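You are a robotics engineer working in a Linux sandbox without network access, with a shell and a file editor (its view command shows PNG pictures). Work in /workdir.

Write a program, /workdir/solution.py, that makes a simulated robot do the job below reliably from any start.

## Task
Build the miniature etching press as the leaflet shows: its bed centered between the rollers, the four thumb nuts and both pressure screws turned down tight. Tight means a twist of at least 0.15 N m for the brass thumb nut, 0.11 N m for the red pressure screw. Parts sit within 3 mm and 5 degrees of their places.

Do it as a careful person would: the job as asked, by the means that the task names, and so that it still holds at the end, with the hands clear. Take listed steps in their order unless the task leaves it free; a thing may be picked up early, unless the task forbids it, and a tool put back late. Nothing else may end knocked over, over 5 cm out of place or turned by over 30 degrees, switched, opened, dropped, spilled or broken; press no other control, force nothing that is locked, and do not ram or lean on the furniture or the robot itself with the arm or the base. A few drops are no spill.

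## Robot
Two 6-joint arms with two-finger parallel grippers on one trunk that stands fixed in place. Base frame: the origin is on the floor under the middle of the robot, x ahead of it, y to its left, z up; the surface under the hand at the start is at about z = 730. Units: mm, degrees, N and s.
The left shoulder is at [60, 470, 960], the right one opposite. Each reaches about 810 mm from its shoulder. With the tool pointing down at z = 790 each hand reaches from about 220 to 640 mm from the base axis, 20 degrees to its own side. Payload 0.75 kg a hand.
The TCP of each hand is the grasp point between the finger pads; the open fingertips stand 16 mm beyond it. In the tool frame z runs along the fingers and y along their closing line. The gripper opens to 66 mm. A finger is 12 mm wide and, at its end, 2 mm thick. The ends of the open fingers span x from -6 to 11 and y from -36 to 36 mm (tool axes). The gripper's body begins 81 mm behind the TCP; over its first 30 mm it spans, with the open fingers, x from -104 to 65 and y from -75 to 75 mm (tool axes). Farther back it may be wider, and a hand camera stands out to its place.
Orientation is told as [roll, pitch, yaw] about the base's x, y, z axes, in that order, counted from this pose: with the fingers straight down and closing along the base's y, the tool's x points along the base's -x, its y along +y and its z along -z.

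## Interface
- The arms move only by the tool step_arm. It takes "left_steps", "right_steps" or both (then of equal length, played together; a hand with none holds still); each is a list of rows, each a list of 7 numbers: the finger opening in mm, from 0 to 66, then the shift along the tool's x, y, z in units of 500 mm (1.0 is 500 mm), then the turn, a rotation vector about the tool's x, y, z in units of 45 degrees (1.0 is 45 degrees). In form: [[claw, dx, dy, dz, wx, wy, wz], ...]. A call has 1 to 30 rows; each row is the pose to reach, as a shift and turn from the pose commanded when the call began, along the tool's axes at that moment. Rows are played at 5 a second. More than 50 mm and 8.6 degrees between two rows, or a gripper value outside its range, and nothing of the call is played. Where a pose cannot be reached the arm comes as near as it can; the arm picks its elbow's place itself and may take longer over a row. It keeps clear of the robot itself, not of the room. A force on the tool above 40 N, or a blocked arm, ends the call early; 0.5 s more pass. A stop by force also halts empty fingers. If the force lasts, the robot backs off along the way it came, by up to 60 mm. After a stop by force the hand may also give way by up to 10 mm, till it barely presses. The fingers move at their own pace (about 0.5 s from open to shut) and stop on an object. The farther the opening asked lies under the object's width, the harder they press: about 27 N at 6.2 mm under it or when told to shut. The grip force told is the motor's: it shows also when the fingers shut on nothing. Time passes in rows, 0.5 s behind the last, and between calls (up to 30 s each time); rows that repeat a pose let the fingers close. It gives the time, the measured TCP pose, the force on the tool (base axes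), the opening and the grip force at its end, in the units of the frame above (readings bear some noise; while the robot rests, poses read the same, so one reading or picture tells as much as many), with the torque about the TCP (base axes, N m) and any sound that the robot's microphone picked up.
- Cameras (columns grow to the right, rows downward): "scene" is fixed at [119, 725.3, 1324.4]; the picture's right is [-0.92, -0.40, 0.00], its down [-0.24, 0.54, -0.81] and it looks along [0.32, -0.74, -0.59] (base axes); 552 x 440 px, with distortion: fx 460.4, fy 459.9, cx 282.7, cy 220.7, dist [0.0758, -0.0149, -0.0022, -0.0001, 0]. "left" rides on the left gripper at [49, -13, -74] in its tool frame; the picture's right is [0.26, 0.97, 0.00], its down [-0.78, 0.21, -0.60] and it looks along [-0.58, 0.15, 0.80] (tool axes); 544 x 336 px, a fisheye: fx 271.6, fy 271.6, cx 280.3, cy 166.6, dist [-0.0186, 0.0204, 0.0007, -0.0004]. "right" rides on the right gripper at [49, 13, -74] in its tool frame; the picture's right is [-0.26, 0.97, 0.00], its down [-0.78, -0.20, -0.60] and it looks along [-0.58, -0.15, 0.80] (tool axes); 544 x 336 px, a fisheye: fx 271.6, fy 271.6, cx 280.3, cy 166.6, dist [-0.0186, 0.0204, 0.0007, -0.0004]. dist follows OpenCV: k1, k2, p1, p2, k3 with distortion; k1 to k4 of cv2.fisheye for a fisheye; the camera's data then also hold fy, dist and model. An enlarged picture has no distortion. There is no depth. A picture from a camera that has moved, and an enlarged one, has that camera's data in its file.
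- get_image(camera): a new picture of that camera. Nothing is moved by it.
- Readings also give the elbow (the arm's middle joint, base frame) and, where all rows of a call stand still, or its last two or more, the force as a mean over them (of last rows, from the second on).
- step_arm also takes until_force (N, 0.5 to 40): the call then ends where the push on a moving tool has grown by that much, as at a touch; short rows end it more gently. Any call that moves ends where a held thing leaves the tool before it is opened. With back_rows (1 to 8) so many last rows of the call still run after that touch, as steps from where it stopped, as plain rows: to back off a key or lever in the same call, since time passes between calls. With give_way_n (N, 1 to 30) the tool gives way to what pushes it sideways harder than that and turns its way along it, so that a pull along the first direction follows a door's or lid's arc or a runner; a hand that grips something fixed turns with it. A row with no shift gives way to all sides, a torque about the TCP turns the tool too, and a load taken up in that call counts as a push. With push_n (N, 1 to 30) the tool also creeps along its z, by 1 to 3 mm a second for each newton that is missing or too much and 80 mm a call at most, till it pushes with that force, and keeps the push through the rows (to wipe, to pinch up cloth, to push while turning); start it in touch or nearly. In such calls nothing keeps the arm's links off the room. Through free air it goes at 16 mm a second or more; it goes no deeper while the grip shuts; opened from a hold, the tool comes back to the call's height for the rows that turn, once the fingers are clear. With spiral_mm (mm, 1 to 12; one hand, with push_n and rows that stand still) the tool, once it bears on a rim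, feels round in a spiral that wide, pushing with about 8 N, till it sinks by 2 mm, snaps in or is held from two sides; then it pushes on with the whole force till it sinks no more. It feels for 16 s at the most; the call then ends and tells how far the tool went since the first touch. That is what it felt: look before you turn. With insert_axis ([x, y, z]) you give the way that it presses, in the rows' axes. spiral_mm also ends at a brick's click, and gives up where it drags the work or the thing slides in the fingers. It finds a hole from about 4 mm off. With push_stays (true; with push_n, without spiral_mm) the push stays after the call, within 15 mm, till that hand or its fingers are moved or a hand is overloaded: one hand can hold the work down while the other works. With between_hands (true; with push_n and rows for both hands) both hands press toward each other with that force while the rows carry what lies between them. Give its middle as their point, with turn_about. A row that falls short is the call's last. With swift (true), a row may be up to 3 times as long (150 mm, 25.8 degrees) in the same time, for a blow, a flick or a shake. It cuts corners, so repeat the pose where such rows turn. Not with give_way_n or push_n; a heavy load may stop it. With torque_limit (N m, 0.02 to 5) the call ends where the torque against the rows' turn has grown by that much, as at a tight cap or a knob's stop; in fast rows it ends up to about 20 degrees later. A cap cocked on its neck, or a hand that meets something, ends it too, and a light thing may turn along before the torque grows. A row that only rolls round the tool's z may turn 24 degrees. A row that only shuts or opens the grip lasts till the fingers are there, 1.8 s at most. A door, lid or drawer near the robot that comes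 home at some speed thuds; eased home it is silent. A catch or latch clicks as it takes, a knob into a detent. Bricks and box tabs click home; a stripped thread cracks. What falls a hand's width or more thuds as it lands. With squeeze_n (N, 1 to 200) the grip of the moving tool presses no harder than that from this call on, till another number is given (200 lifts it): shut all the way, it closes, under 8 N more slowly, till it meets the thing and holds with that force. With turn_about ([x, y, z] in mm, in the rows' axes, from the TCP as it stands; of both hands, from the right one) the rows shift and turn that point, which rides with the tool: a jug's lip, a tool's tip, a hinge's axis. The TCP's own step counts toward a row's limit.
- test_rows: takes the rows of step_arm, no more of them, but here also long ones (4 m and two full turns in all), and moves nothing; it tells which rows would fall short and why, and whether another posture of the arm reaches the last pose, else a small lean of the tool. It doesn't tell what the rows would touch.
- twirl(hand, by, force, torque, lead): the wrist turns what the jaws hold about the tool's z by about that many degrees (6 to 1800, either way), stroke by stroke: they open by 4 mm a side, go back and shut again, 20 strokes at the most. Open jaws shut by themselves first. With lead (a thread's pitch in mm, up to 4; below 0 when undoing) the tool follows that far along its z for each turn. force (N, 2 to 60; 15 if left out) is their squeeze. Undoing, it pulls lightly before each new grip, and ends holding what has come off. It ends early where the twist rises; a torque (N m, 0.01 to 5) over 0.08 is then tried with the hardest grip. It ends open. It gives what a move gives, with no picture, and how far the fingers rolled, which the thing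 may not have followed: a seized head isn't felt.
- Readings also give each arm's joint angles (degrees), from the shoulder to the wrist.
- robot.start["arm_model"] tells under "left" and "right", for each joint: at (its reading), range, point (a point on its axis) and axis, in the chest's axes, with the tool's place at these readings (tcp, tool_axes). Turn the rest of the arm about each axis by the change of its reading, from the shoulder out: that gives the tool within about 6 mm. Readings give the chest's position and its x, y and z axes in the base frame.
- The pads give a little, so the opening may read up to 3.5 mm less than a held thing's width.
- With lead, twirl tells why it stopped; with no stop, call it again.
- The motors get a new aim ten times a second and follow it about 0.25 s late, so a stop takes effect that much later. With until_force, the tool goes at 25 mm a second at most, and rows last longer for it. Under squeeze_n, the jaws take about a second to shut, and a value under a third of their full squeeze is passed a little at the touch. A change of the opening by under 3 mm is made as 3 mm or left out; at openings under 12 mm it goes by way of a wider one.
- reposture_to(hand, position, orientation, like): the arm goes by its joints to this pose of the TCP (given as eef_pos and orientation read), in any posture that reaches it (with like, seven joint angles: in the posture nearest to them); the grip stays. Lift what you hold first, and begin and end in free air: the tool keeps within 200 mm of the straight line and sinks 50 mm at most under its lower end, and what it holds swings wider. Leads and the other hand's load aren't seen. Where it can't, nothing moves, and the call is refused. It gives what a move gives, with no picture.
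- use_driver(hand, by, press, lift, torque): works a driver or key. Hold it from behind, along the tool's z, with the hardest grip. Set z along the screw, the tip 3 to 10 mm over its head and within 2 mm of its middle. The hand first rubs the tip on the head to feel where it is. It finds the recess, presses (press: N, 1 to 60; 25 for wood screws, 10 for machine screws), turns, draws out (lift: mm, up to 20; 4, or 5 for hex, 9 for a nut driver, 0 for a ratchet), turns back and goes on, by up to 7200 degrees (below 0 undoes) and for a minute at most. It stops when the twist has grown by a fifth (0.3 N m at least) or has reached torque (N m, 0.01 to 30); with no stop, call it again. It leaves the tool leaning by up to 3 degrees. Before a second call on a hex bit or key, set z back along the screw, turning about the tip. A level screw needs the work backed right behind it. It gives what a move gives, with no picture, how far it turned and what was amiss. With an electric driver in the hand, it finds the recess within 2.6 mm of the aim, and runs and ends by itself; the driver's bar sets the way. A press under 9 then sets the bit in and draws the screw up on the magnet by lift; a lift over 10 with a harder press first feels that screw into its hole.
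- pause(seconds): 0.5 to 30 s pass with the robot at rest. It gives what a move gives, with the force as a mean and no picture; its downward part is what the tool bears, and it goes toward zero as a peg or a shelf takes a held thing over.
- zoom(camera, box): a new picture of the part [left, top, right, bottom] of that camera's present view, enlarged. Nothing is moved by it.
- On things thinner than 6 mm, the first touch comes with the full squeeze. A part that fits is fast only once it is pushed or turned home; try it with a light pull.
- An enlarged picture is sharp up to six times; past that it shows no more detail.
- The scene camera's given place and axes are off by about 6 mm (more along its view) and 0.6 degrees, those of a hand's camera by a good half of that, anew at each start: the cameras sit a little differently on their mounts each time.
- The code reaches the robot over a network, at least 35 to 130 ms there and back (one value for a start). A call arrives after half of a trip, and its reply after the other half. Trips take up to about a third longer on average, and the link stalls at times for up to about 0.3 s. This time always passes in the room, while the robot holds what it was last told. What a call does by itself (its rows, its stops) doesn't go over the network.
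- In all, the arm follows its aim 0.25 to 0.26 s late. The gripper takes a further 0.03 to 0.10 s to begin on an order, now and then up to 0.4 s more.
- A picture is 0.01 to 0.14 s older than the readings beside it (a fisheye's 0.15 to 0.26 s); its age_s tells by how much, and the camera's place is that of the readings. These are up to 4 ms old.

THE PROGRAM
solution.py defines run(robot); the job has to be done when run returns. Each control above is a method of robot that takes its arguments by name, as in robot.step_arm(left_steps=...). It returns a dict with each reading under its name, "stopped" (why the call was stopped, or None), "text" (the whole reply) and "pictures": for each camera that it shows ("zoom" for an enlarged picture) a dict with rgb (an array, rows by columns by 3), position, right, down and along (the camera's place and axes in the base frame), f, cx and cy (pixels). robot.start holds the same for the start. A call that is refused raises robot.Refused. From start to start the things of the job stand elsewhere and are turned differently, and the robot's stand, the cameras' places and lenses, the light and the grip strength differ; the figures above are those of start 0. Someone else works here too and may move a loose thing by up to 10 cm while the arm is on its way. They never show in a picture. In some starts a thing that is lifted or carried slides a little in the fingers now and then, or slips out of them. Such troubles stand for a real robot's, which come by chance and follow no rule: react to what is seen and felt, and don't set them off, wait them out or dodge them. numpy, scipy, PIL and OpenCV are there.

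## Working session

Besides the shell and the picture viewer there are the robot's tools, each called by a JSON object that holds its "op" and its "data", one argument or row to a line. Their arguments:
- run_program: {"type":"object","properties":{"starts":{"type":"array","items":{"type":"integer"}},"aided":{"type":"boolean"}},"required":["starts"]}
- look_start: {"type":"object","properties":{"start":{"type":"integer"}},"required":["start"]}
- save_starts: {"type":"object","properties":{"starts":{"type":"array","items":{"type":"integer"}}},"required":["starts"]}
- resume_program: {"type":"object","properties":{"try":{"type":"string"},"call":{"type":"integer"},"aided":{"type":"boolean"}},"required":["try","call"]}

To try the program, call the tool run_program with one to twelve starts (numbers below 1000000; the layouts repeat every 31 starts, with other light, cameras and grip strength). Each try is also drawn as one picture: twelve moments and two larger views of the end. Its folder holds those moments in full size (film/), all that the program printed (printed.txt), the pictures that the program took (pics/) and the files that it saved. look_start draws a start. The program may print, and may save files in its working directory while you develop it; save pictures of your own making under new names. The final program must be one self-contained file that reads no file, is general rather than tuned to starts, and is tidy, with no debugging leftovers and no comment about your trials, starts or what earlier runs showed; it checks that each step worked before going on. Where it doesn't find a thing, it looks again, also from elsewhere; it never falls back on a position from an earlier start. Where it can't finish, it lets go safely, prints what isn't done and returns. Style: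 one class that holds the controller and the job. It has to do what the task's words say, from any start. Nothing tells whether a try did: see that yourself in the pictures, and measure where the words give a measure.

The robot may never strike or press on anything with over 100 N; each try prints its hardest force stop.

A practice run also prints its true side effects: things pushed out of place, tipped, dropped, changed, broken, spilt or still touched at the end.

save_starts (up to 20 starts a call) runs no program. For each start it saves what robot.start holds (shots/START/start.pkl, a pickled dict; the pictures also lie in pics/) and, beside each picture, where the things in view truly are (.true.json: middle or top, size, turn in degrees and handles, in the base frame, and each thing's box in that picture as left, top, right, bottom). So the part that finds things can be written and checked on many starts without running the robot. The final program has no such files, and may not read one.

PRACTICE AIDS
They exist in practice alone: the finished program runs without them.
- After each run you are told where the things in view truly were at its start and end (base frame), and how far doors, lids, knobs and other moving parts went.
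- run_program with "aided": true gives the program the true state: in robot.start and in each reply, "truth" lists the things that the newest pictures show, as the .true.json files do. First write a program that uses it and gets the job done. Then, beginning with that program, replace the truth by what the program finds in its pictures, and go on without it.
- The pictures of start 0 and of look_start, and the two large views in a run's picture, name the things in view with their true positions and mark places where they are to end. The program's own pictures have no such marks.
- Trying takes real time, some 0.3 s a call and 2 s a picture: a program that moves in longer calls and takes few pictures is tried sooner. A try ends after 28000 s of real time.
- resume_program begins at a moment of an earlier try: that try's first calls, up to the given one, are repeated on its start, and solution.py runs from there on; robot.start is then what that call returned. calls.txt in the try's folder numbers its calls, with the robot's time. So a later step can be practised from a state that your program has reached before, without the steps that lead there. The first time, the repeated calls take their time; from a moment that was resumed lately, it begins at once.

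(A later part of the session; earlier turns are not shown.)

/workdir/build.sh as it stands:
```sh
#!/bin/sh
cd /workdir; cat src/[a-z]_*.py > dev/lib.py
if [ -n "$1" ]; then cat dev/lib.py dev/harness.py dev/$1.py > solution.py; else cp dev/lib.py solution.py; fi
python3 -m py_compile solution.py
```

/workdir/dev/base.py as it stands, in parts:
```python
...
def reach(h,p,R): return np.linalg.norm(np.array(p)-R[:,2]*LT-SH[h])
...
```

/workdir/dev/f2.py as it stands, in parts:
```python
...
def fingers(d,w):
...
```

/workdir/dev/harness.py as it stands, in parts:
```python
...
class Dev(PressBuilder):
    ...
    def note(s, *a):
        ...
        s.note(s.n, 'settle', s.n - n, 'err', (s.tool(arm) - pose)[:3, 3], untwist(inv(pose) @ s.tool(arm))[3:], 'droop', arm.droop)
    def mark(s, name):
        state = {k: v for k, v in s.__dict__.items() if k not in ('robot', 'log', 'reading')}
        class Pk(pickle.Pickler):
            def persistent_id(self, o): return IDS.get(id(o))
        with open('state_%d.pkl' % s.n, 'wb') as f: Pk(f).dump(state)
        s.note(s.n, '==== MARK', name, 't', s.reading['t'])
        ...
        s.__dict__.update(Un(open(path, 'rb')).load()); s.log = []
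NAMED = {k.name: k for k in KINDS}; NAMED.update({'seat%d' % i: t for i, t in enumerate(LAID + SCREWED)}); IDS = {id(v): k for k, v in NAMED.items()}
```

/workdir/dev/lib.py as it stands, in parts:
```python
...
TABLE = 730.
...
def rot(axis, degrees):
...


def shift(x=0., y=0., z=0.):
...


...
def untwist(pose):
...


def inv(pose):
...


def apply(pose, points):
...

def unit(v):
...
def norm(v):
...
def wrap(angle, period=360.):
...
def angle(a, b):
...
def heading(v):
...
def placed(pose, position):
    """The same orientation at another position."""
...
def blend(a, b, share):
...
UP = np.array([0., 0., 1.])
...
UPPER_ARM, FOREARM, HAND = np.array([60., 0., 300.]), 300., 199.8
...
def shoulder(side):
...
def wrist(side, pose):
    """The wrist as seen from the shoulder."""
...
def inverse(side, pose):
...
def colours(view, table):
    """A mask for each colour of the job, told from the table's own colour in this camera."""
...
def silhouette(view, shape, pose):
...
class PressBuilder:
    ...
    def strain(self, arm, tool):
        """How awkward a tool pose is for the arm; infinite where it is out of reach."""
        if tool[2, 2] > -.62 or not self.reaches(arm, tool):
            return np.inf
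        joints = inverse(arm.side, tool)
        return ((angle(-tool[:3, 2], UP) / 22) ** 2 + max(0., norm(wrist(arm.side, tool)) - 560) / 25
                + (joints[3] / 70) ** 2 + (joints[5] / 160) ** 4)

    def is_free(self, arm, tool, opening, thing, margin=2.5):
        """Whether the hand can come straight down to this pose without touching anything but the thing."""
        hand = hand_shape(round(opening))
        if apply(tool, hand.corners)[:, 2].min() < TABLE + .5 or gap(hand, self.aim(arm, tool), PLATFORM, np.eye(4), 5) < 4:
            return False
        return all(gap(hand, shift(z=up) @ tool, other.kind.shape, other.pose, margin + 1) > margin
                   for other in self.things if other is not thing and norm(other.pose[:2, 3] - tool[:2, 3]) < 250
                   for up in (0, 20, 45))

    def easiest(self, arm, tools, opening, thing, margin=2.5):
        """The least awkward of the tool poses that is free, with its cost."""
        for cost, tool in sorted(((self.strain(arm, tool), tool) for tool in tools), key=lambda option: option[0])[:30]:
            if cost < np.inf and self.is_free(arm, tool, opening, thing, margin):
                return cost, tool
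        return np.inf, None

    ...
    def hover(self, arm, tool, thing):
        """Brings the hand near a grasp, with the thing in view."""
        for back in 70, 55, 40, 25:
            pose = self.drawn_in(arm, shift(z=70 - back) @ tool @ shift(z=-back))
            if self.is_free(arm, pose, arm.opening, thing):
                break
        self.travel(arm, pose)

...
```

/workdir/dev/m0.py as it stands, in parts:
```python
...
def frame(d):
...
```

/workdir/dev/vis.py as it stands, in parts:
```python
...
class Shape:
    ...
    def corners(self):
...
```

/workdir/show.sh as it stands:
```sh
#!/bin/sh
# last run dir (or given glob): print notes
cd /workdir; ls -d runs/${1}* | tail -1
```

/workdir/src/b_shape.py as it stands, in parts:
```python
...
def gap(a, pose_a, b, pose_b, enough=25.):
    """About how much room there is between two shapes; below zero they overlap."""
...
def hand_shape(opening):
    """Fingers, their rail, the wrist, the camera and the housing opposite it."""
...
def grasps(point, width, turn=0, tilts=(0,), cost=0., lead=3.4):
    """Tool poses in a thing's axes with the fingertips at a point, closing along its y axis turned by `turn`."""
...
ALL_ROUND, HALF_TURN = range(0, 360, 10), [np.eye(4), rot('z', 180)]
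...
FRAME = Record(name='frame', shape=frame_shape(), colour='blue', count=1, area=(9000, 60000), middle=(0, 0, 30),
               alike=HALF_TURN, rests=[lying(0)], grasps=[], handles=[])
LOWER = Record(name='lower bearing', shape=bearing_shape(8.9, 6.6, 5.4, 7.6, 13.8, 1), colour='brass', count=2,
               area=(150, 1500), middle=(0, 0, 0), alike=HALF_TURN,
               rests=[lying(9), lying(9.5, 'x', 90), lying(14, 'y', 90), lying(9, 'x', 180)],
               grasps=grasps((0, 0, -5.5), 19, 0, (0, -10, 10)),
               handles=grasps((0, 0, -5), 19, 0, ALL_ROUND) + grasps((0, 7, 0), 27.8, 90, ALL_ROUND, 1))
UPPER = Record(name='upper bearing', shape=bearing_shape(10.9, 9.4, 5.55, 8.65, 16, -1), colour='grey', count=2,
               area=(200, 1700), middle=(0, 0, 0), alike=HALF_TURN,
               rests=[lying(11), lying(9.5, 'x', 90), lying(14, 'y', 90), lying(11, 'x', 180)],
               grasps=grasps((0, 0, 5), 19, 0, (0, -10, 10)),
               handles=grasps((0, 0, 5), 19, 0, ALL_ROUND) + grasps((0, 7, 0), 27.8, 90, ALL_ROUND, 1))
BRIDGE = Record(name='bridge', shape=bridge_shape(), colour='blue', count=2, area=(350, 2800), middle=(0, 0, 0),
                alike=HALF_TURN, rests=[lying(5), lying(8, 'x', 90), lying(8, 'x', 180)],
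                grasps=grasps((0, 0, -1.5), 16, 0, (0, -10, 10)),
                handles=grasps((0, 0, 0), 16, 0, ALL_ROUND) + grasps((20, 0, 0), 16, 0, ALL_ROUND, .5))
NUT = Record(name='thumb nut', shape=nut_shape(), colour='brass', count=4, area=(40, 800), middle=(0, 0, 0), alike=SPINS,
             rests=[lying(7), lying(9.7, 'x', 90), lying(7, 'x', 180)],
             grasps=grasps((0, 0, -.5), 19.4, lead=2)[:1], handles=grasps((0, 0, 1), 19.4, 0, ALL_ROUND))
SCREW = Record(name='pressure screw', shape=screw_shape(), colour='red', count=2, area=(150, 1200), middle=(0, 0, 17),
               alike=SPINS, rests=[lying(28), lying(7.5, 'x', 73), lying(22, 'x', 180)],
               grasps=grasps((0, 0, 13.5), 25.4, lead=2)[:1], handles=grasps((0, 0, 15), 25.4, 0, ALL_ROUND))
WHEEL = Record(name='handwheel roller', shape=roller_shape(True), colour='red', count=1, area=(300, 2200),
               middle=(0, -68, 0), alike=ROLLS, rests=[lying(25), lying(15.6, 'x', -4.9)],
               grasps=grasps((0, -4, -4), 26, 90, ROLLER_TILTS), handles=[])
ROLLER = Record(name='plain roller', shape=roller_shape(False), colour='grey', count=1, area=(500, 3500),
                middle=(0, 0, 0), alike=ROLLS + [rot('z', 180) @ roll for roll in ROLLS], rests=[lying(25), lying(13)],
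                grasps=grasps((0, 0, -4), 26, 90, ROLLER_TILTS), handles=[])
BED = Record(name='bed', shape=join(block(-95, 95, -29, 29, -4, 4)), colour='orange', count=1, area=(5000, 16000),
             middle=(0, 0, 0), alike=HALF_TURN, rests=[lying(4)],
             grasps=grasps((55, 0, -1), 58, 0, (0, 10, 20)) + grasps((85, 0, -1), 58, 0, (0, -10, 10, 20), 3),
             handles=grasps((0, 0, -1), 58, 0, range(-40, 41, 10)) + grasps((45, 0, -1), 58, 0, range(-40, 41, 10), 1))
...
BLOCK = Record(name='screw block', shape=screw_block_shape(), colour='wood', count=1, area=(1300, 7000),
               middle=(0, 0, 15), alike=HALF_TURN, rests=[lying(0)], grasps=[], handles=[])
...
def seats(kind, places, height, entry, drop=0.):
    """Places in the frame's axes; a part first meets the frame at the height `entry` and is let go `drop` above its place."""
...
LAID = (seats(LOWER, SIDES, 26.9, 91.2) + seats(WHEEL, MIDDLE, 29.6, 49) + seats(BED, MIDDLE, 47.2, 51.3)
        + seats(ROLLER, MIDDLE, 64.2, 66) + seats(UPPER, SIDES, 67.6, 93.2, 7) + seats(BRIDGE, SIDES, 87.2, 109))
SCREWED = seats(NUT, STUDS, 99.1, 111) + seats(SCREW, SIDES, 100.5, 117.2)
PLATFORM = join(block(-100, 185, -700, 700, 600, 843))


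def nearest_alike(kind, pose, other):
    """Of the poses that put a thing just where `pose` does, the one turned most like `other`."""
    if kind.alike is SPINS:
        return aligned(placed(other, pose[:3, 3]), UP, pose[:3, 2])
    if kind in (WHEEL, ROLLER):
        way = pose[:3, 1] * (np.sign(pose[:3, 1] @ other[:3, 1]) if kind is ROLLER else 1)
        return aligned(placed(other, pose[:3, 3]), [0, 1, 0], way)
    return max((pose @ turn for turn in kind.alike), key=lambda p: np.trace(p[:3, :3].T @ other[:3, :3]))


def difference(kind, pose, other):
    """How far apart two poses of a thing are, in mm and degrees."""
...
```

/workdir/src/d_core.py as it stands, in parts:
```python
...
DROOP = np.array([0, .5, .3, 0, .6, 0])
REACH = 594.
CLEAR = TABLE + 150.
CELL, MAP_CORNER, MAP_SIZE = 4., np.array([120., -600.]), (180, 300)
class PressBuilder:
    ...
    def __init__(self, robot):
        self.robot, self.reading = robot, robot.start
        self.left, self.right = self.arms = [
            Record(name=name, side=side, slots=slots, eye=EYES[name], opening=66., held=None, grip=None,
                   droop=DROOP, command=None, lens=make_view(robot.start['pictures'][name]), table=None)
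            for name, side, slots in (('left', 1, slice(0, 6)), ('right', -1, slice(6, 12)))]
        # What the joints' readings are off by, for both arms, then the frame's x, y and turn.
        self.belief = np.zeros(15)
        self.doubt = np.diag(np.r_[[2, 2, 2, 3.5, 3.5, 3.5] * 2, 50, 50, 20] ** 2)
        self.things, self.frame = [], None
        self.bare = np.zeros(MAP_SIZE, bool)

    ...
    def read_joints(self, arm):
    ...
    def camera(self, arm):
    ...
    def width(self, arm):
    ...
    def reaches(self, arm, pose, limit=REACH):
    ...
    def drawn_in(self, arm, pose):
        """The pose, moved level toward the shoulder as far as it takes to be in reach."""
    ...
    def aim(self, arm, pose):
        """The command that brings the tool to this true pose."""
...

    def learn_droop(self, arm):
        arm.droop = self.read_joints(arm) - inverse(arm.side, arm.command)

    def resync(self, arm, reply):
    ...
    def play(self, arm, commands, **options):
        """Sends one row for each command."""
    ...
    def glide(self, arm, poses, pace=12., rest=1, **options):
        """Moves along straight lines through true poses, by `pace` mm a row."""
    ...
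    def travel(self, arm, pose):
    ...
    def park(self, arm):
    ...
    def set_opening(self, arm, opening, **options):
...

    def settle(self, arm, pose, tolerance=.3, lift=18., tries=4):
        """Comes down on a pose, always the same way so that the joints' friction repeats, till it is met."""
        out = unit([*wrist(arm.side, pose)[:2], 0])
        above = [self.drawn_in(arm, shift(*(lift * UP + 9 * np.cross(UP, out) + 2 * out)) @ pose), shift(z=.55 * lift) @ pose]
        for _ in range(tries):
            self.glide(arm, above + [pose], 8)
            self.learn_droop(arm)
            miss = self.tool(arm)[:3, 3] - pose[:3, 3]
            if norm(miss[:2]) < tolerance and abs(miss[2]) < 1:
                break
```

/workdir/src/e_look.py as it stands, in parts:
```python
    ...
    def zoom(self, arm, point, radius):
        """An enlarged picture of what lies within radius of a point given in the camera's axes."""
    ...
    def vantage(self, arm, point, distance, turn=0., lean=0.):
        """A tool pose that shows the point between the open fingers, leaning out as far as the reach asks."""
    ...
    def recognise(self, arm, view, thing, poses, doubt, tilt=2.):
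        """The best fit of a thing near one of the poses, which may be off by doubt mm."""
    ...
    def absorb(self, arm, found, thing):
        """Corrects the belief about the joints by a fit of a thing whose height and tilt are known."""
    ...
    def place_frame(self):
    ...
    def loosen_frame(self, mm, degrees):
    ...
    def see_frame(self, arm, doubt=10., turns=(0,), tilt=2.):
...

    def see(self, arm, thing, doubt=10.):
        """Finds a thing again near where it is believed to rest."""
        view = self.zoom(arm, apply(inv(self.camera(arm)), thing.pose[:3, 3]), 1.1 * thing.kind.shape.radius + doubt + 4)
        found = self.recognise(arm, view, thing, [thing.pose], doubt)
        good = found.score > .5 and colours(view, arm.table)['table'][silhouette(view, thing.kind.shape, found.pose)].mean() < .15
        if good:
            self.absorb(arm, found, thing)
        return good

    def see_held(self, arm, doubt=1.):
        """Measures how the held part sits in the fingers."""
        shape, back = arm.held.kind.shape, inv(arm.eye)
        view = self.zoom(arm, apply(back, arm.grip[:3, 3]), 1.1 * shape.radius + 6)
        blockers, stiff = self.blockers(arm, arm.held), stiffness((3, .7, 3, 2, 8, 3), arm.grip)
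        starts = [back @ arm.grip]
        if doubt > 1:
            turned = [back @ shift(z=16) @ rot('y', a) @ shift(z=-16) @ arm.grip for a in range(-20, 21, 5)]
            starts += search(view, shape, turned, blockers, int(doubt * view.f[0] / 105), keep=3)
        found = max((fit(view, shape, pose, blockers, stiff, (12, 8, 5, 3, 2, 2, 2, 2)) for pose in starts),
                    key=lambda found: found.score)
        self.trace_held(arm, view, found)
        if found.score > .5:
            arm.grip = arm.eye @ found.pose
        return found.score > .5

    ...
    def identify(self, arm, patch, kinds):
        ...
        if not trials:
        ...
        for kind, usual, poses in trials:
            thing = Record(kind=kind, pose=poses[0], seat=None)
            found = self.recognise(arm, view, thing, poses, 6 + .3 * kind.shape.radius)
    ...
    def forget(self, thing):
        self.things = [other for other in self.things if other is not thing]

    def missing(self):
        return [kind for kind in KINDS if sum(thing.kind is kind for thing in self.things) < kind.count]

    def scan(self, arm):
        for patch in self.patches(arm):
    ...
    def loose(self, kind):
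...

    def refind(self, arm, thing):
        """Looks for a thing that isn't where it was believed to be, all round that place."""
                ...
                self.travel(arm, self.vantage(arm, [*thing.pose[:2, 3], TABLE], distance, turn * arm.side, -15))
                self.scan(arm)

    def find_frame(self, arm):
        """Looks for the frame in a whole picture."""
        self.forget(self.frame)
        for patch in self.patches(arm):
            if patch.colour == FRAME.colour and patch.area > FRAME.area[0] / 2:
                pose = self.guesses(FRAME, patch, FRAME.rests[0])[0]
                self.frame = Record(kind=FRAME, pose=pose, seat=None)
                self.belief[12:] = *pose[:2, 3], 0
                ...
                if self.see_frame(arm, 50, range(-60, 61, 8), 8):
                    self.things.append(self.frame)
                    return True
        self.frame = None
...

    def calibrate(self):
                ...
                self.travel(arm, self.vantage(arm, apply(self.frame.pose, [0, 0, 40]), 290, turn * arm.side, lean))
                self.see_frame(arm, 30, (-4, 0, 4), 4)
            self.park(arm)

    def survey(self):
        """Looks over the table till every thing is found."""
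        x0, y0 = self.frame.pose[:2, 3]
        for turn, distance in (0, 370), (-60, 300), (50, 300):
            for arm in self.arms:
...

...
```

{"op": "resume_program", "data": {
  "try": "018_start5",
  "call": 200
}}

```text
start 5: the program ran to its end; ended at 392 s after 96 calls; force stops 0; side effects: ep seat0 is still touched; picture: runs/023_start5/film.png
truly, at the start (base frame, mm): handwheel roller middle [513.0, -127.0, 755.0], turned -85.0 degrees; miniature press bed middle [485.0, 263.0, 734.0], turned -87.0 degrees; plain steel roller middle [580.0, -111.0, 755.0], turned -85.0 degrees; brass lower bearing middle [320.0, 248.0, 739.0], turned -75.0 degrees; black upper bearing middle [315.0, 191.0, 741.0], turned 168.0 degrees; press bridge middle [462.0, 406.0, 736.0], turned -91.0 degrees; brass lower bearing middle [716.0, 293.0, 739.0], turned -24.0 degrees; black upper bearing middle [268.0, 264.0, 741.0], turned 30.0 degrees; press bridge middle [573.0, 346.0, 736.0], turned 120.0 degrees; brass thumb nut middle [363.0, -53.0, 737.0], turned -129.0 degrees; brass thumb nut middle [283.0, -79.0, 737.0], turned -77.0 degrees; red pressure screw middle [434.0, -236.0, 758.0], turned -99.0 degrees; brass thumb nut middle [324.0, -166.0, 737.0], turned -5.0 degrees; brass thumb nut middle [366.0, -112.0, 737.0], turned -97.0 degrees; red pressure screw middle [426.0, -288.0, 758.0], turned -99.0 degrees; screw block middle [430.0, -262.0, 741.0], turned -99.0 degrees
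truly, at the end (base frame, mm): handwheel roller middle [513.0, -127.0, 755.0], turned -85.0 degrees; miniature press bed middle [485.0, 263.0, 734.0], turned -87.0 degrees; plain steel roller middle [580.0, -111.0, 755.0], turned -85.0 degrees; brass lower bearing middle [313.0, -4.0, 825.0], turned -87.0 degrees; black upper bearing middle [315.0, 191.0, 741.0], turned 168.0 degrees; press bridge middle [462.0, 406.0, 736.0], turned -91.0 degrees; brass lower bearing middle [716.0, 293.0, 739.0], turned -24.0 degrees; black upper bearing middle [268.0, 264.0, 741.0], turned 30.0 degrees; press bridge middle [573.0, 346.0, 736.0], turned 120.0 degrees; brass thumb nut middle [363.0, -53.0, 737.0], turned -129.0 degrees; brass thumb nut middle [283.0, -79.0, 737.0], turned -77.0 degrees; red pressure screw middle [434.0, -236.0, 758.0], turned -99.0 degrees; brass thumb nut middle [324.0, -166.0, 737.0], turned -5.0 degrees; brass thumb nut middle [366.0, -112.0, 737.0], turned -97.0 degrees; red pressure screw middle [426.0, -288.0, 758.0], turned -99.0 degrees; miniature press frame middle [315.0, 34.0, 782.0], turned -86.0 degrees
```

```bash
cd /workdir && cut -c1-150 $(./show.sh)/notes.txt
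```

```text
rim [-0.03  1.37  5.51] [-0.34  1.62 -0.01  0.65  0.13 -0.05] [3.0, -4.1, 9.2]
rim [-0.48 -1.39  2.32] [-0.66 -0.75 -1.20  0.15  0.11  0.04] [1.2, -2.2, 6.7]
IN  [ 0.48 -0.35  1.22] [ 0.21  0.17 -3.59 -0.05 -0.00  0.04] [2.0, -2.2, 2.9]
IN  [-0.83 -0.57  1.92] [-0.62 -0.38 -3.29 -0.05 -0.00  0.04] [0.9, -2.0, 1.9]
rim [ 0.97  1.12  2.92] [ 1.57  1.09 -0.59 -0.05  0.00  0.03] [-0.7, 2.5, 5.6]
IN  [ 0.40 -0.04  1.52] [ 0.38 -0.34 -2.29 -0.05 -0.00  0.04] [1.1, -0.6, 2.4]
IN  [ 0.56 -0.75  2.62] [ 0.59 -0.26 -2.99 -0.05 -0.00  0.04] [0.9, -0.5, 2.7]
rim [ 0.54  0.65  3.02] [ 0.45  0.77  0.01  0.05  0.00  0.04] [-0.5, 1.2, 6.7]
IN  [-0.21 -0.30  3.92] [-0.10 -0.02 -5.09 -0.05 -0.00  0.04] [1.5, -0.5, 2.2]
IN  [-0.20 -0.10  1.92] [-0.11 -0.11 -3.09 -0.05 -0.00  0.04] [2.0, -1.2, 2.9]
231 absorb left frame score 0.88 chi 0.2 inn [ 0.10  0.34  0.53  0.06  0.05  0.04] [-0.01  0.11 -0.04  0.26  0.31 -2.49] [ 313.41   33.22    3.39]
232 held lower bea s0.75 n722 change [-0.01 -0.01  0.07  0.25 -0.10  0.02] pos [ 3.66  0.42  9.93] w 18.3
IN  [ 0.27 -0.49  3.15] [ 0.36 -0.38 -3.36  0.32  0.04  0.13] [1.8, -1.4, 2.8]
IN  [ 0.52  0.36  3.75] [ 0.24  0.64 -5.15 -0.07 -0.08 -0.08] [0.7, -1.2, 2.7]
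IN  [-1.06  0.55  2.05] [-0.09 -0.25 -5.83 -0.17 -0.18 -0.09] [-0.5, 1.9, 1.7]
IN  [ 0.33  0.37  2.55] [ 0.62  0.26 -3.75  0.13 -0.07 -0.08] [2.0, -1.6, 3.0]
IN  [ 0.37 -0.54  2.46] [ 0.30 -0.04 -4.05  0.03 -0.08 -0.08] [1.8, -1.4, 3.2]
IN  [ 0.28 -0.33  2.46] [-0.09  0.18 -3.45  0.03 -0.08 -0.08] [1.8, -0.9, 1.9]
IN  [ 0.97 -0.28  2.25] [ 0.79  0.02 -3.35 -0.08  0.02  0.12] [-0.1, -0.5, 1.5]
IN  [-0.45 -0.71  2.05] [-0.82  0.22 -2.86 -0.08  0.12  0.12] [1.3, -0.5, 2.5]
rim [-0.55  1.11  3.65] [-0.54  1.64 -0.47  0.12  0.13  0.12] [3.2, -3.3, 7.8]
rim [-0.23 -0.99  2.22] [-0.32 -0.36 -1.49  0.31  0.44 -0.08] [2.0, -1.4, 5.9]
263 absorb left frame score 0.85 chi 0.1 inn [-0.26 -0.37 -0.12 -0.06  0.07 -0.07] [-0.02  0.09 -0.02  0.19  0.33 -2.41] [ 313.41   33.22    3.39]
264 held lower bea s0.75 n718 change [-0.05  0.01  0.00  0.06 -0.02 -0.09] pos [ 3.61  0.40  9.93] w 18.3
IN  [-0.22 -0.89  3.50] [ 0.07 -0.60 -4.21  0.12  0.25 -0.10] [1.7, -1.7, 2.8]
IN  [-0.03  0.40  2.31] [-0.08 -0.21 -4.00  0.03  0.15 -0.11] [0.6, -1.4, 2.1]
IN  [ 0.85  0.05  2.51] [ 0.55 -0.04 -3.39  0.03  0.05 -0.11] [0.6, 0.5, 3.0]
IN  [-0.09 -0.69  2.31] [-0.30 -0.89 -4.19  0.03  0.05 -0.11] [-0.1, 0.9, 0.4]
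IN  [-0.94  0.18  2.21] [-0.77 -0.22 -3.70  0.13  0.05  0.19] [0.0, -1.2, 1.5]
IN  [ 0.53 -0.21  2.61] [ 0.26  0.20 -3.59  0.03  0.05  0.19] [0.2, -0.7, 2.9]
IN  [-0.59 -0.64  1.81] [-0.32 -0.75 -3.00  0.13  0.15  0.19] [1.5, -1.6, 2.1]
IN  [ 0.39 -0.20  3.43] [ 0.29  0.09 -4.18  0.04 -0.15  0.09] [3.0, -2.1, 3.5]
IN  [-0.79 -0.13  2.54] [-0.10 -0.70 -4.75 -0.05 -0.46 -0.01] [0.8, 1.0, 2.9]
IN  [ 0.06  0.43  1.50] [ 0.23 -0.06 -2.60 -0.17  0.14 -0.21] [2.1, -0.2, 2.2]
295 absorb left frame score 0.87 chi 0.1 inn [ 0.13  0.19 -0.15  0.08 -0.04  0.04] [-0.02  0.05  0.01  0.24  0.30 -2.47] [ 313.42   33.20    3.39]
296 held lower bea s0.74 n724 change [-0.00 -0.02 -0.12 -0.08 -0.28  0.07] pos [  3.61   0.43  10.05] w 18.3
```

```bash
cd /workdir
python3 - <<'E'
p='src/d_core.py';t=open(p).read()
t=t.replace('''    def learn_droop(self, arm):
        arm.droop = self.read_joints(arm) - inverse(arm.side, arm.command)
''','''    def learn_droop(self, arm, share=1.):
        arm.droop = arm.droop + share * (self.read_joints(arm) - inverse(arm.side, arm.command) - arm.droop)
''')
t=t[:t.index("    def settle(")]+'''    def hop(self, arm, pose, rise=30., share=1.):
        """Comes down on a pose from above, always the same way, so that the joints' friction repeats and can be learnt."""
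        out = unit([*wrist(arm.side, pose)[:2], 0])
        above = self.drawn_in(arm, shift(z=rise) @ pose)
        aside = shift(*(15 * UP + 8 * np.cross(UP, out) - 12 * out)) @ above
        if not self.is_free(arm, aside, self.width(arm), arm.held):
            aside = shift(z=15) @ above
        self.glide(arm, [above, self.drawn_in(arm, aside), above, pose], 8)
        self.learn_droop(arm, share)

    def sink(self, arm, depth, press=5.):
        """Goes straight down by depth, asking for at most `press` mm more; returns how far short it stays."""
        level, asked, short = self.tool(arm)[2, 3] - depth, 0., depth
        while short > .6 and asked < depth + press - .5 and asked - (depth - short) < press + 2:
            step = min(max(short, 1.5), depth + press - asked, 15)
            count = int(step / 3) + 1
            self.play(arm, [shift(z=-step * (k + 1) / count) @ arm.command for k in range(count)])
            asked, short = asked + step, self.tool(arm)[2, 3] - level
        return short

    def rise(self, arm, height):
        self.glide(arm, [self.drawn_in(arm, shift(z=height) @ self.tool(arm))], 10, 0)

'''
t=t.replace("opening=66., held=None, grip=None,\n                   droop","opening=66., held=None, grip=None,\n                   span=0., goal=None, droop")
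t=t.replace("        self.things, self.frame = [], None\n","        self.things, self.frame, self.middle, self.trail = [], None, None, None\n")
open(p,'w').write(t)

p='src/b_shape.py';t=open(p).read()
t=t.replace("PLATFORM = ","HOLES = seats(SCREW, [(-26, 0), (26, 0)], 28, 44, 1)\nPLATFORM = ")
t=t.replace("handles=grasps((0, 0, 15), 25.4, 0, ALL_ROUND)","handles=grasps((0, 0, 13), 25.4, 0, ALL_ROUND)")
open(p,'w').write(t)

p='src/e_look.py';t=open(p).read()
old=t[t.index("    def see(self"):t.index("    def see_held(")]
t=t.replace(old,'''    def see(self, arm, thing, doubt=10.):
        """Finds a thing again near where it is believed to rest, on the table or in the frame."""
        if thing is self.frame:
            self.loosen_frame(.5, .3)
            return self.see_frame(arm, doubt)
        if thing.seat is not None and not self.see(arm, self.frame, doubt):
            return False
        view = self.zoom(arm, apply(inv(self.camera(arm)), thing.pose[:3, 3]), 1.1 * thing.kind.shape.radius + doubt + 4)
        found = self.recognise(arm, view, thing, [thing.pose], doubt)
        if found.score < .5 or colours(view, arm.table)['table'][silhouette(view, thing.kind.shape, found.pose)].mean() > .2:
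            return False
        if thing.seat is None:
            self.absorb(arm, found, thing)
        else:
            thing.pose = self.camera(arm) @ found.pose
            thing.seat = inv(self.frame.pose) @ thing.pose
        return True

''')
t=t.replace('''        shape, back = arm.held.kind.shape, inv(arm.eye)
''','''        shape, back, arm.held.pose = arm.held.kind.shape, inv(arm.eye), self.tool(arm) @ arm.grip
''')
t=t.replace('''        self.things = [other for other in self.things if other is not thing]
''','''        self.things = [other for other in self.things if other is not thing]
        self.trail = thing.pose[:2, 3]

    def knows(self, thing):
        return any(other is thing for other in self.things)
''')
t=t.replace('''        self.forget(self.frame)
        for patch''','''        self.things = []
        for patch''')
t=t.replace("                    self.things.append(self.frame)\n","                    self.things, self.middle = [self.frame], self.frame.pose[:2, 3]\n")
old=t[t.index("    def refind("):t.index("    def find_frame(")]
t=t.replace(old,'''    def look_for(self, kind):
        """Looks round the place where a thing was last lost, then everywhere."""
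        arm = self.left if self.trail[1] > 0 else self.right
        for distance, turn in (260, 0), (340, -70), (340, 60):
            if kind in self.missing():
                self.travel(arm, self.vantage(arm, [*self.trail, TABLE], distance, turn * arm.side, -15))
                self.scan(arm)
        if kind in self.missing():
            self.survey()

''')
t=t.replace("        x0, y0 = self.frame.pose[:2, 3]\n","        x0, y0 = self.middle\n")
t=t.replace("""                        self.scan(arm)
                self.park(arm)
""","""                        self.scan(arm)
""")
t=t.replace("""                self.see_frame(arm, 30, (-4, 0, 4), 4)
            self.park(arm)
""","""                self.see_frame(arm, 30, (-4, 0, 4), 4)
""")
open(p,'w').write(t)
E
cat > src/f_plan.py <<'E'
    # ------------------------------------------------------------ choosing grasps

    def strain(self, arm, tool):
        """How awkward a tool pose is for the arm; infinite where it is out of reach."""
        if tool[2, 2] > -.62 or not self.reaches(arm, tool):
            return np.inf
        joints = inverse(arm.side, tool)
        return ((angle(-tool[:3, 2], UP) / 22) ** 2 + max(0., norm(wrist(arm.side, tool)) - 560) / 25
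                + (joints[3] / 70) ** 2 + (joints[5] / 160) ** 4)

    def is_free(self, arm, tool, opening, thing, margin=2.5):
        """Whether the hand can come straight down to this pose without touching anything but the thing."""
        hand = hand_shape(round(opening))
        if apply(tool, hand.corners)[:, 2].min() < TABLE + .5 or gap(hand, self.aim(arm, tool), PLATFORM, np.eye(4), 7) < 6:
            return False
        return all(gap(hand, shift(z=up) @ tool, other.kind.shape, other.pose, margin + 1) > margin
                   for other in self.things if other is not thing and norm(other.pose[:2, 3] - tool[:2, 3]) < 250
                   for up in (0, 20, 45))

    def easiest(self, arm, tools, opening, thing, margin=2.5, bound=np.inf):
        """The least awkward of the tool poses that is free, with its cost."""
        for cost, tool in sorted(((self.strain(arm, tool), tool) for tool in tools), key=lambda option: option[0])[:30]:
            if cost < bound and self.is_free(arm, tool, opening, thing, margin):
                return cost, tool
        return np.inf, None

    def easiest_goal(self, arm, thing, grip, width, goals, bound=np.inf):
        """Of the goals, each a cost and a pose, the one that a thing held like this is best brought to."""
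        best = None
        for extra, goal in goals:
            if extra < bound:
                tools = [goal @ turn @ inv(grip) for turn in thing.kind.alike]
                cost, tool = self.easiest(arm, tools, width + 5, thing, .5, bound - extra)
                if tool is not None:
                    bound, best = extra + cost, tool @ grip
        return (np.inf if best is None else bound), best

    def plan(self, thing, choices, goals):
        """The best way to take a thing so that it can be brought to one of the goals."""
        options, best = [], Record(cost=np.inf)
        for arm, grasp in product(self.arms, choices):
            tools = [thing.pose @ turn @ grasp.tool for turn in thing.kind.alike]
            options.append((grasp.cost + min(self.strain(arm, tool) for tool in tools), arm, grasp, tools))
        for least, arm, grasp, tools in sorted(options, key=lambda option: option[0]):
            if least >= best.cost:
                break
            cost, tool = self.easiest(arm, tools, min(grasp.width + 14, 66), thing)
            if tool is not None:
                cost += grasp.cost
                cost += self.easiest_goal(arm, thing, inv(grasp.tool), grasp.width, goals, best.cost - cost)[0]
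                if cost < best.cost:
                    best = Record(cost=cost, arm=arm, thing=thing, width=grasp.width, tool=inv(thing.pose) @ tool, grip=inv(grasp.tool))
        return best

    def spots(self, thing):
        """Free places on the table, out of the frame's way and handy for the thing's own arm, each with a cost."""
        table = cv2.morphologyEx(self.bare.astype(np.uint8), cv2.MORPH_CLOSE, np.ones((3, 3), np.uint8))
        room, radius = cv2.distanceTransform(table, cv2.DIST_L2, 5) * CELL, thing.kind.shape.radius
        found = []
        for spot in np.array(list(product(range(260, 620, 20), range(-480, 481, 20)))):
            free = min(norm(other.pose[:2, 3] - spot) - other.kind.shape.radius for other in self.things if other is not thing) - radius
            if (room[tuple(((spot - MAP_CORNER) / CELL).astype(int))] > radius + 15 and free > 18
                    and min(abs(spot[1]) - 40, abs(spot[1] - self.frame.pose[1, 3])) > 110 + radius):
                away = norm(spot - shoulder(home_side(thing.kind))[:2])
                found.append((max(away - 460, 330 - away, 0) / 25 + max(50 - free, 0) / 12, spot))
        found.sort(key=lambda option: option[0])
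        return [option for side in (1, -1) for option in [o for o in found if o[1][1] * side > 0][:4]]

    def resting_places(self, thing):
        """Poses to put a thing aside in, best first: upright, or else lying so that it can be stood up next."""
        kind, goals = thing.kind, []
        if kind is SCREW:
            goals = [(0., holder.pose @ hole.pose) for holder in self.loose(BLOCK) for hole in self.free_holes(holder, thing)]
        for (cost, spot), rest in product(self.spots(thing), kind.rests[kind in (SCREW, WHEEL, ROLLER):]):
            for turn in range(0, 1 if rest[2, 2] > .9 and kind is NUT else 360, 30):
                pose = shift(*spot, TABLE) @ rot('z', turn) @ rest
                if rest[2, 2] > .9:
                    goals.append((cost, pose))
                elif rest[2, 2] > -.9:
                    toward = shoulder(np.sign(spot[1])) - pose[:3, 3]
                    goals.append((cost + 30 + abs(wrap(heading(pose[:2, 2]) - heading(toward))) / 15, pose))
        return sorted(goals, key=lambda goal: goal[0])

    def free_holes(self, holder, screw):
        return [hole for hole in HOLES if all(other is screw or norm((holder.pose @ hole.pose - other.pose)[:3, 3]) > 15
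                                              for other in self.loose(SCREW))]

    # ------------------------------------------------------------ taking and letting go

    def hover(self, arm, tool, thing):
        """Brings the hand near a grasp, with the thing in view."""
        for back in 70, 55, 40, 25:
            pose = self.drawn_in(arm, shift(z=70 - back) @ tool @ shift(z=-back))
            if self.is_free(arm, pose, arm.opening, thing):
                break
        self.travel(arm, pose)

    def take(self, plan):
        """Grasps a thing as planned, lifts it and measures how it sits in the fingers."""
        arm, thing, before = plan.arm, plan.thing, plan.thing.pose
        arm.opening = min(plan.width + 14, 66)
        self.hover(arm, before @ plan.tool, thing)
        self.scan(arm)
        for attempt in range(6):
            if not (self.knows(thing) and self.see(arm, thing, 3 if attempt else 14)):
                self.forget(thing)
                raise RuntimeError('the %s is not where it was' % thing.kind.name)
            tool = nearest_alike(thing.kind, thing.pose, before) @ plan.tool
            if not self.is_free(arm, tool, arm.opening, thing, 1.):
                raise RuntimeError('there is no room for the fingers')
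            if attempt and norm((tool - self.tool(arm))[:2, 3]) < .9 + .2 * attempt:
                break
            top = apply(thing.pose, thing.kind.shape.corners * [1, thing.kind is not WHEEL, 1])[:, 2].max()
            clear = min(top + 4 - apply(tool, [0, 0, 16])[2], 22)
            self.hop(arm, shift(z=clear) @ tool, share=.6 if attempt else 1.)
        if self.sink(arm, (self.tool(arm) - tool)[2, 3]) > 2.5:
            raise RuntimeError('the fingers met something')
        self.set_opening(arm, 0)
        if abs(self.width(arm) - plan.width + 1) > 3:
            raise RuntimeError('the grasp missed')
        arm.held, arm.span, thing.seat = thing, self.width(arm), None
        arm.grip = nearest_alike(thing.kind, inv(self.tool(arm)) @ thing.pose, plan.grip)
        arm.grip[1, 3] = plan.grip[1, 3]
        self.rise(arm, 50)
        self.check_hold(arm, 4)

    def holds(self, arm):
        return arm.held is not None and abs(self.width(arm) - arm.span) < 4

    def check_hold(self, arm, doubt=1.):
        if not (self.holds(arm) and (self.see_held(arm, doubt) or self.see_held(arm, 12))):
            raise RuntimeError('the part has slipped')

    def let_go(self, arm):
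        """Opens the fingers a little and draws them straight up."""
        thing, arm.held = arm.held, None
        thing.pose = self.tool(arm) @ arm.grip
        self.set_opening(arm, min(arm.span + 7, 66))
        self.rise(arm, 50)

    def put_aside(self, arm):
        """Sets the held thing down on a free spot, a screw in its block if it can."""
        thing = arm.held
        _, arm.goal = self.easiest_goal(arm, thing, arm.grip, arm.span, self.resting_places(thing))
        if arm.goal is None:
            raise RuntimeError('there is no place to put the %s' % thing.kind.name)
        if thing.kind is SCREW and arm.goal[2, 2] > .9:
            holder = self.loose(BLOCK)[0]
            self.insert(arm, holder, min(HOLES, key=lambda hole: norm((holder.pose @ hole.pose - arm.goal)[:3, 3])))
        else:
            self.travel(arm, shift(z=60) @ arm.goal @ inv(arm.grip))
            self.check_hold(arm)
            self.hop(arm, shift(z=8) @ arm.goal @ inv(arm.grip))
            self.sink(arm, (self.tool(arm) @ arm.grip - arm.goal)[2, 3] + 2, 3)
        self.let_go(arm)
        thing.pose = placed(arm.goal, [*thing.pose[:2, 3], arm.goal[2, 3]])
        if not self.see(arm, thing, 8):
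            self.forget(thing)

    def relay(self, things):
        """Moves whichever of the things is easiest to a better place."""
        plans = [self.plan(thing, thing.kind.handles or thing.kind.grasps, self.resting_places(thing)) for thing in things]
        plan = min(plans, key=lambda plan: plan.cost)
        if plan.cost == np.inf:
            raise RuntimeError('the %s is out of reach' % things[0].kind.name)
        self.take(plan)
        self.put_aside(plan.arm)

    # ------------------------------------------------------------ bringing the frame into reach

    def stretch(self, frame, seats):
        """How far a wrist must be from its shoulder to work at the seats with the fingers straight down."""
        return max(norm(apply(frame @ seat.pose, [0, 0, seat.entry + HAND + 15]) - shoulder(home_side(seat.kind))) for seat in seats)

    def in_the_way(self, start, way, margin):
        """The things that the frame would come near on a straight way."""
        poses = [shift(*np.multiply(way, share)) @ start for share in np.linspace(0, 1, int(norm(way) / 40) + 2)]
        return [thing for thing in self.things if thing is not self.frame and thing.seat is None and any(
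            gap(FRAME.shape, pose, thing.kind.shape, thing.pose, margin + 1) < margin for pose in poses
            if norm((pose - thing.pose)[:2, 3]) < 130 + thing.kind.shape.radius)]

    def station(self, start, seats):
        """How good the best place is that the frame can be shoved to sideways for work at the seats, and that place."""
        options = [(max(self.stretch(shift(y=way) @ start, seats), EASY) + abs(way) / 20 + 4 * (way != 0), way)
                   for way in [0, *range(-240, -7, 4), *range(8, 241, 4)]]
        for cost, way in sorted(options):
            if way == 0 or all(thing.kind.handles for thing in self.in_the_way(shift(y=np.sign(way) * 8) @ start, (0, way - np.sign(way) * 8), 12)):
                return cost, shift(y=way) @ start

    def nearest_x(self):
        """How near the robot the frame is best brought, without leaving the table."""
        edge = MAP_CORNER[0] + CELL * np.argmax(self.bare.sum(1) > 25)
        options = []
        for x in {max(x, edge + 62) for x in (300, 288, 276, 264)}:
            first, pose = self.station(placed(self.frame.pose, [x, self.frame.pose[1, 3], TABLE]), LAID)
            options.append((first + self.station(pose, SCREWED)[0] - x / 2, x))
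        return min(min(options)[1], self.frame.pose[0, 3])

    def handle_for(self, way):
        """The arm, its opening and the tool's pose in the frame's axes with which to move the frame along x or y."""
        if way[0]:
            tools = grasps((-68.1, 0, 32), 26, 90, (0, -10, 10)) + grasps((68.1, 0, 32), 26, 90, (0, -10, 10), 5)
        else:
            side = -np.sign(way[1])
            tools = grasps((0, side * 57, 19), 66, 90, (side * 23, side * 30, side * 40))
        start = self.frame.pose
        ends = start, shift(*way) @ start
        options = [(grasp.cost + sum(self.strain(arm, end @ grasp.tool) for end in ends), arm, grasp) for arm, grasp in product(self.arms, tools)]
        for cost, arm, grasp in sorted(options, key=lambda option: option[0]):
            if (cost < np.inf and self.is_free(arm, start @ grasp.tool, grasp.width, None)
                    and self.is_free(arm, ends[1] @ grasp.tool, grasp.width, self.frame)):
                return arm, grasp.width, grasp.tool
        raise RuntimeError('the frame is out of reach')

    def drive(self, arm, way, lift):
        """Forces the tool along a level line in short steps, steering the soft arm by where it has got to."""
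        start, ahead, command = self.tool(arm)[:3, 3], unit([*way, 0]), shift(z=lift) @ arm.command
        for _ in range(int(norm(way) / 10) + 8):
            off = self.tool(arm)[:3, 3] - start
            left = norm(way) - off @ ahead
            if left < 2:
                break
            off -= ahead * (off @ ahead)
            command = shift(*(ahead * min(max(left, 5), 11) - off * [.6, .6, 0 if lift else .4])) @ command
            self.play(arm, [blend(arm.command, command, .5), command])

    def move_frame(self, way):
        """Tows the frame by a wall, easing its weight, or shoves it sideways with both fingertips."""
        arm, arm.opening, handle = self.handle_for(way)
        towing = way[0] != 0
        self.travel(arm, self.drawn_in(arm, shift(z=110) @ self.frame.pose @ handle))
        self.scan(arm)
        if not self.see(arm, self.frame, 15) or self.in_the_way(self.frame.pose, way, 12):
            raise RuntimeError("the frame's way isn't clear")
        tool = self.frame.pose @ handle
        for share in 1., .6:
            self.hop(arm, shift(z=25) @ tool, 70, share)
        if self.sink(arm, (self.tool(arm) - tool)[2, 3]) > 4:
            raise RuntimeError('the fingers met the frame')
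        try:
            if towing:
                self.set_opening(arm, 0)
            self.drive(arm, way + unit(way) * (0 if towing else 4), 17 if towing else 0)
        finally:
            moved, arm.droop = (self.tool(arm) - tool)[:2, 3], DROOP
            self.glide(arm, [shift(*-unit(way) * (0 if towing else 6)) @ self.tool(arm)], 15)
            if towing:
                self.set_opening(arm, 26)
            self.rise(arm, 115)
            self.belief[12:14] += moved
            self.place_frame()
            self.loosen_frame(20, 15)
            self.see_frame(arm, 20, range(-24, 25, 6))

    def bring_frame(self, axis, goal):
        """Clears the frame's way and moves it to that x or y."""
        for _ in range(12):
            way = np.eye(2)[axis] * (goal - self.frame.pose[axis, 3])
            if norm(way) < 6 or axis == 0 and way[0] > 0:
                return
            if axis == 0 and goal < 300 and self.frame.pose[0, 3] > 320:
                way[0] += 300 - goal
            blockers = [thing for thing in self.in_the_way(self.frame.pose, way, 18) if thing.kind.handles]
            if blockers:
                self.relay(blockers)
            else:
                self.move_frame(way)
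        raise RuntimeError("the frame didn't come")

    # ------------------------------------------------------------ putting parts in place

    def miss(self, arm, host, seat):
        """How the held part stands to its place."""
        return untwist(inv(self.place_for(arm, host, seat)) @ self.tool(arm) @ arm.grip)

    def place_for(self, arm, host, seat):
        return nearest_alike(seat.kind, host.pose @ seat.pose, arm.goal)

    def over(self, arm, host, seat, height):
        """The tool's pose with the held part so high over its place."""
        return shift(z=height) @ self.place_for(arm, host, seat) @ inv(arm.grip)

    def insert(self, arm, host, seat):
        """Lines the held part up by sight and lowers it lightly, anew each time it lands on an edge."""
        low = (host.pose @ seat.pose)[2, 3] + seat.entry + seat.kind.shape.corners[:, 2].min()
        rise = max(30., apply(host.pose, host.kind.shape.corners)[:, 2].max() + 3 - low)
        self.travel(arm, self.drawn_in(arm, self.over(arm, host, seat, seat.entry + rise + 10)))
        for attempt in range(20):
            if attempt < 2 or attempt % 3 == 0:
                self.check_hold(arm)
                if not self.see(arm, host, 2 if attempt else 12):
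                    raise RuntimeError("the %s can't be seen" % host.kind.name)
            miss = self.miss(arm, host, seat)
            if attempt and norm(miss[:2]) < 1.1 and norm(miss[3:]) < 2:
                for height in max(seat.entry - 4, seat.drop), seat.drop:
                    short = self.sink(arm, self.miss(arm, host, seat)[2] - height, 3)
                    if short > 1.8:
                        break
                else:
                    return
                self.rise(arm, seat.entry + 10 - self.miss(arm, host, seat)[2])
            self.hop(arm, self.over(arm, host, seat, seat.entry + 3), rise, .5 if attempt else 1.)
        raise RuntimeError("the %s doesn't go in" % seat.kind.name)

    def fetch(self, seat):
        """Takes a part for the seat in hand, after moving it to a handier place if need be."""
        goals = [(0., self.frame.pose @ seat.pose)]
        for _ in range(6):
            for arm in self.arms:
                if arm.held:
                    _, arm.goal = self.easiest_goal(arm, arm.held, arm.grip, arm.span, goals, 8)
                    if arm.held.kind is seat.kind and arm.goal is not None:
                        return arm
                    self.put_aside(arm)
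            if seat.kind in self.missing():
                self.look_for(seat.kind)
            things = [thing for thing in self.things if thing.kind is seat.kind and not thing.done]
            if not things:
                raise RuntimeError("a %s can't be found" % seat.kind.name)
            plan = min((self.plan(thing, seat.kind.grasps, goals) for thing in things), key=lambda plan: plan.cost)
            if plan.cost < 6:
                self.take(plan)
            else:
                self.relay(things)
        raise RuntimeError("a %s can't be taken" % seat.kind.name)

    def lay(self, seat):
        """Puts a part in its place and checks that it has stayed there."""
        arm = self.fetch(seat)
        thing = arm.held
        self.insert(arm, self.frame, seat)
        self.let_go(arm)
        thing.seat = inv(self.frame.pose) @ self.place_for(arm, self.frame, seat)
        self.place_frame()
        if not self.see(arm, thing, 3):
            raise RuntimeError("the %s can't be seen in its place" % seat.kind.name)
        off, turned = difference(seat.kind, thing.seat, seat.pose)
        self.note('seated', seat.kind.name, off, turned, untwist(inv(nearest_alike(seat.kind, seat.pose, thing.seat)) @ thing.seat))
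        thing.done = True
E
python3 - <<'E'
p='src/d_core.py';t=open(p).read()
t=t.replace("REACH = 594.\n","REACH, EASY = 594., 574.\n")
open(p,'w').write(t)
p='src/b_shape.py';t=open(p).read()
t=t.replace('''def nearest_alike(''','''def home_side(kind):
    """The side whose arm usually handles that kind."""
    return 1 if kind in (LOWER, UPPER, BRIDGE, BED) else -1


def nearest_alike(''')
open(p,'w').write(t)
p='src/e_look.py';t=open(p).read()
t=t.replace("pose=poses[0], seat=None)","pose=poses[0], seat=None, done=False)").replace("pose=pose, seat=None)","pose=pose, seat=None, done=True)")
open(p,'w').write(t)
p='dev/harness.py';t=open(p).read()
old=t[t.index("    def settle("):t.index("    def mark(")]
t=t.replace(old,'''    def hop(s, arm, pose, *a, **k):
        super().hop(arm, pose, *a, **k)
        s.note(s.n, 'hop err', (s.tool(arm) - pose)[:3, 3], untwist(inv(pose) @ s.tool(arm))[3:], 'droop', arm.droop)
    def sink(s, arm, depth, *a):
        p = s.tool(arm); r = super().sink(arm, depth, *a)
        s.note(s.n, 'sink %.1f short %.1f' % (depth, r), 'moved', (s.tool(arm) - p)[:3, 3], 'F', s.reading[arm.name + '_ft_force']); return r
    def take(s, plan):
        s.note(s.n, '-- take', plan.arm.name, plan.thing.kind.name, plan.thing.pose[:3, 3], 'cost %.1f' % plan.cost, 'tilt %.0f' % angle(-(plan.thing.pose @ plan.tool)[:3, 2], UP), 't', s.reading['t']); super().take(plan)
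    def put_aside(s, arm):
        s.note(s.n, '-- aside', arm.held.kind.name); super().put_aside(arm); s.note(s.n, 'put at', arm.goal[:3, 3])
    def move_frame(s, way):
        s.note(s.n, '-- move frame', way); super().move_frame(way); s.note(s.n, 'frame at', s.belief[12:])
    def insert(s, arm, host, seat):
        s.note(s.n, '-- insert', arm.name, seat.kind.name, seat.pose[:3, 3], 't', s.reading['t']); super().insert(arm, host, seat); s.note(s.n, 'inserted', s.miss(arm, host, seat))
''')
t=t.replace("NAMED.update({'seat%d' % i: t for i, t in enumerate(LAID + SCREWED)})","NAMED.update({'seat%d' % i: t for i, t in enumerate(LAID + SCREWED + HOLES)})")
open(p,'w').write(t)
E
./build.sh && echo ok
```

```text
ok
```

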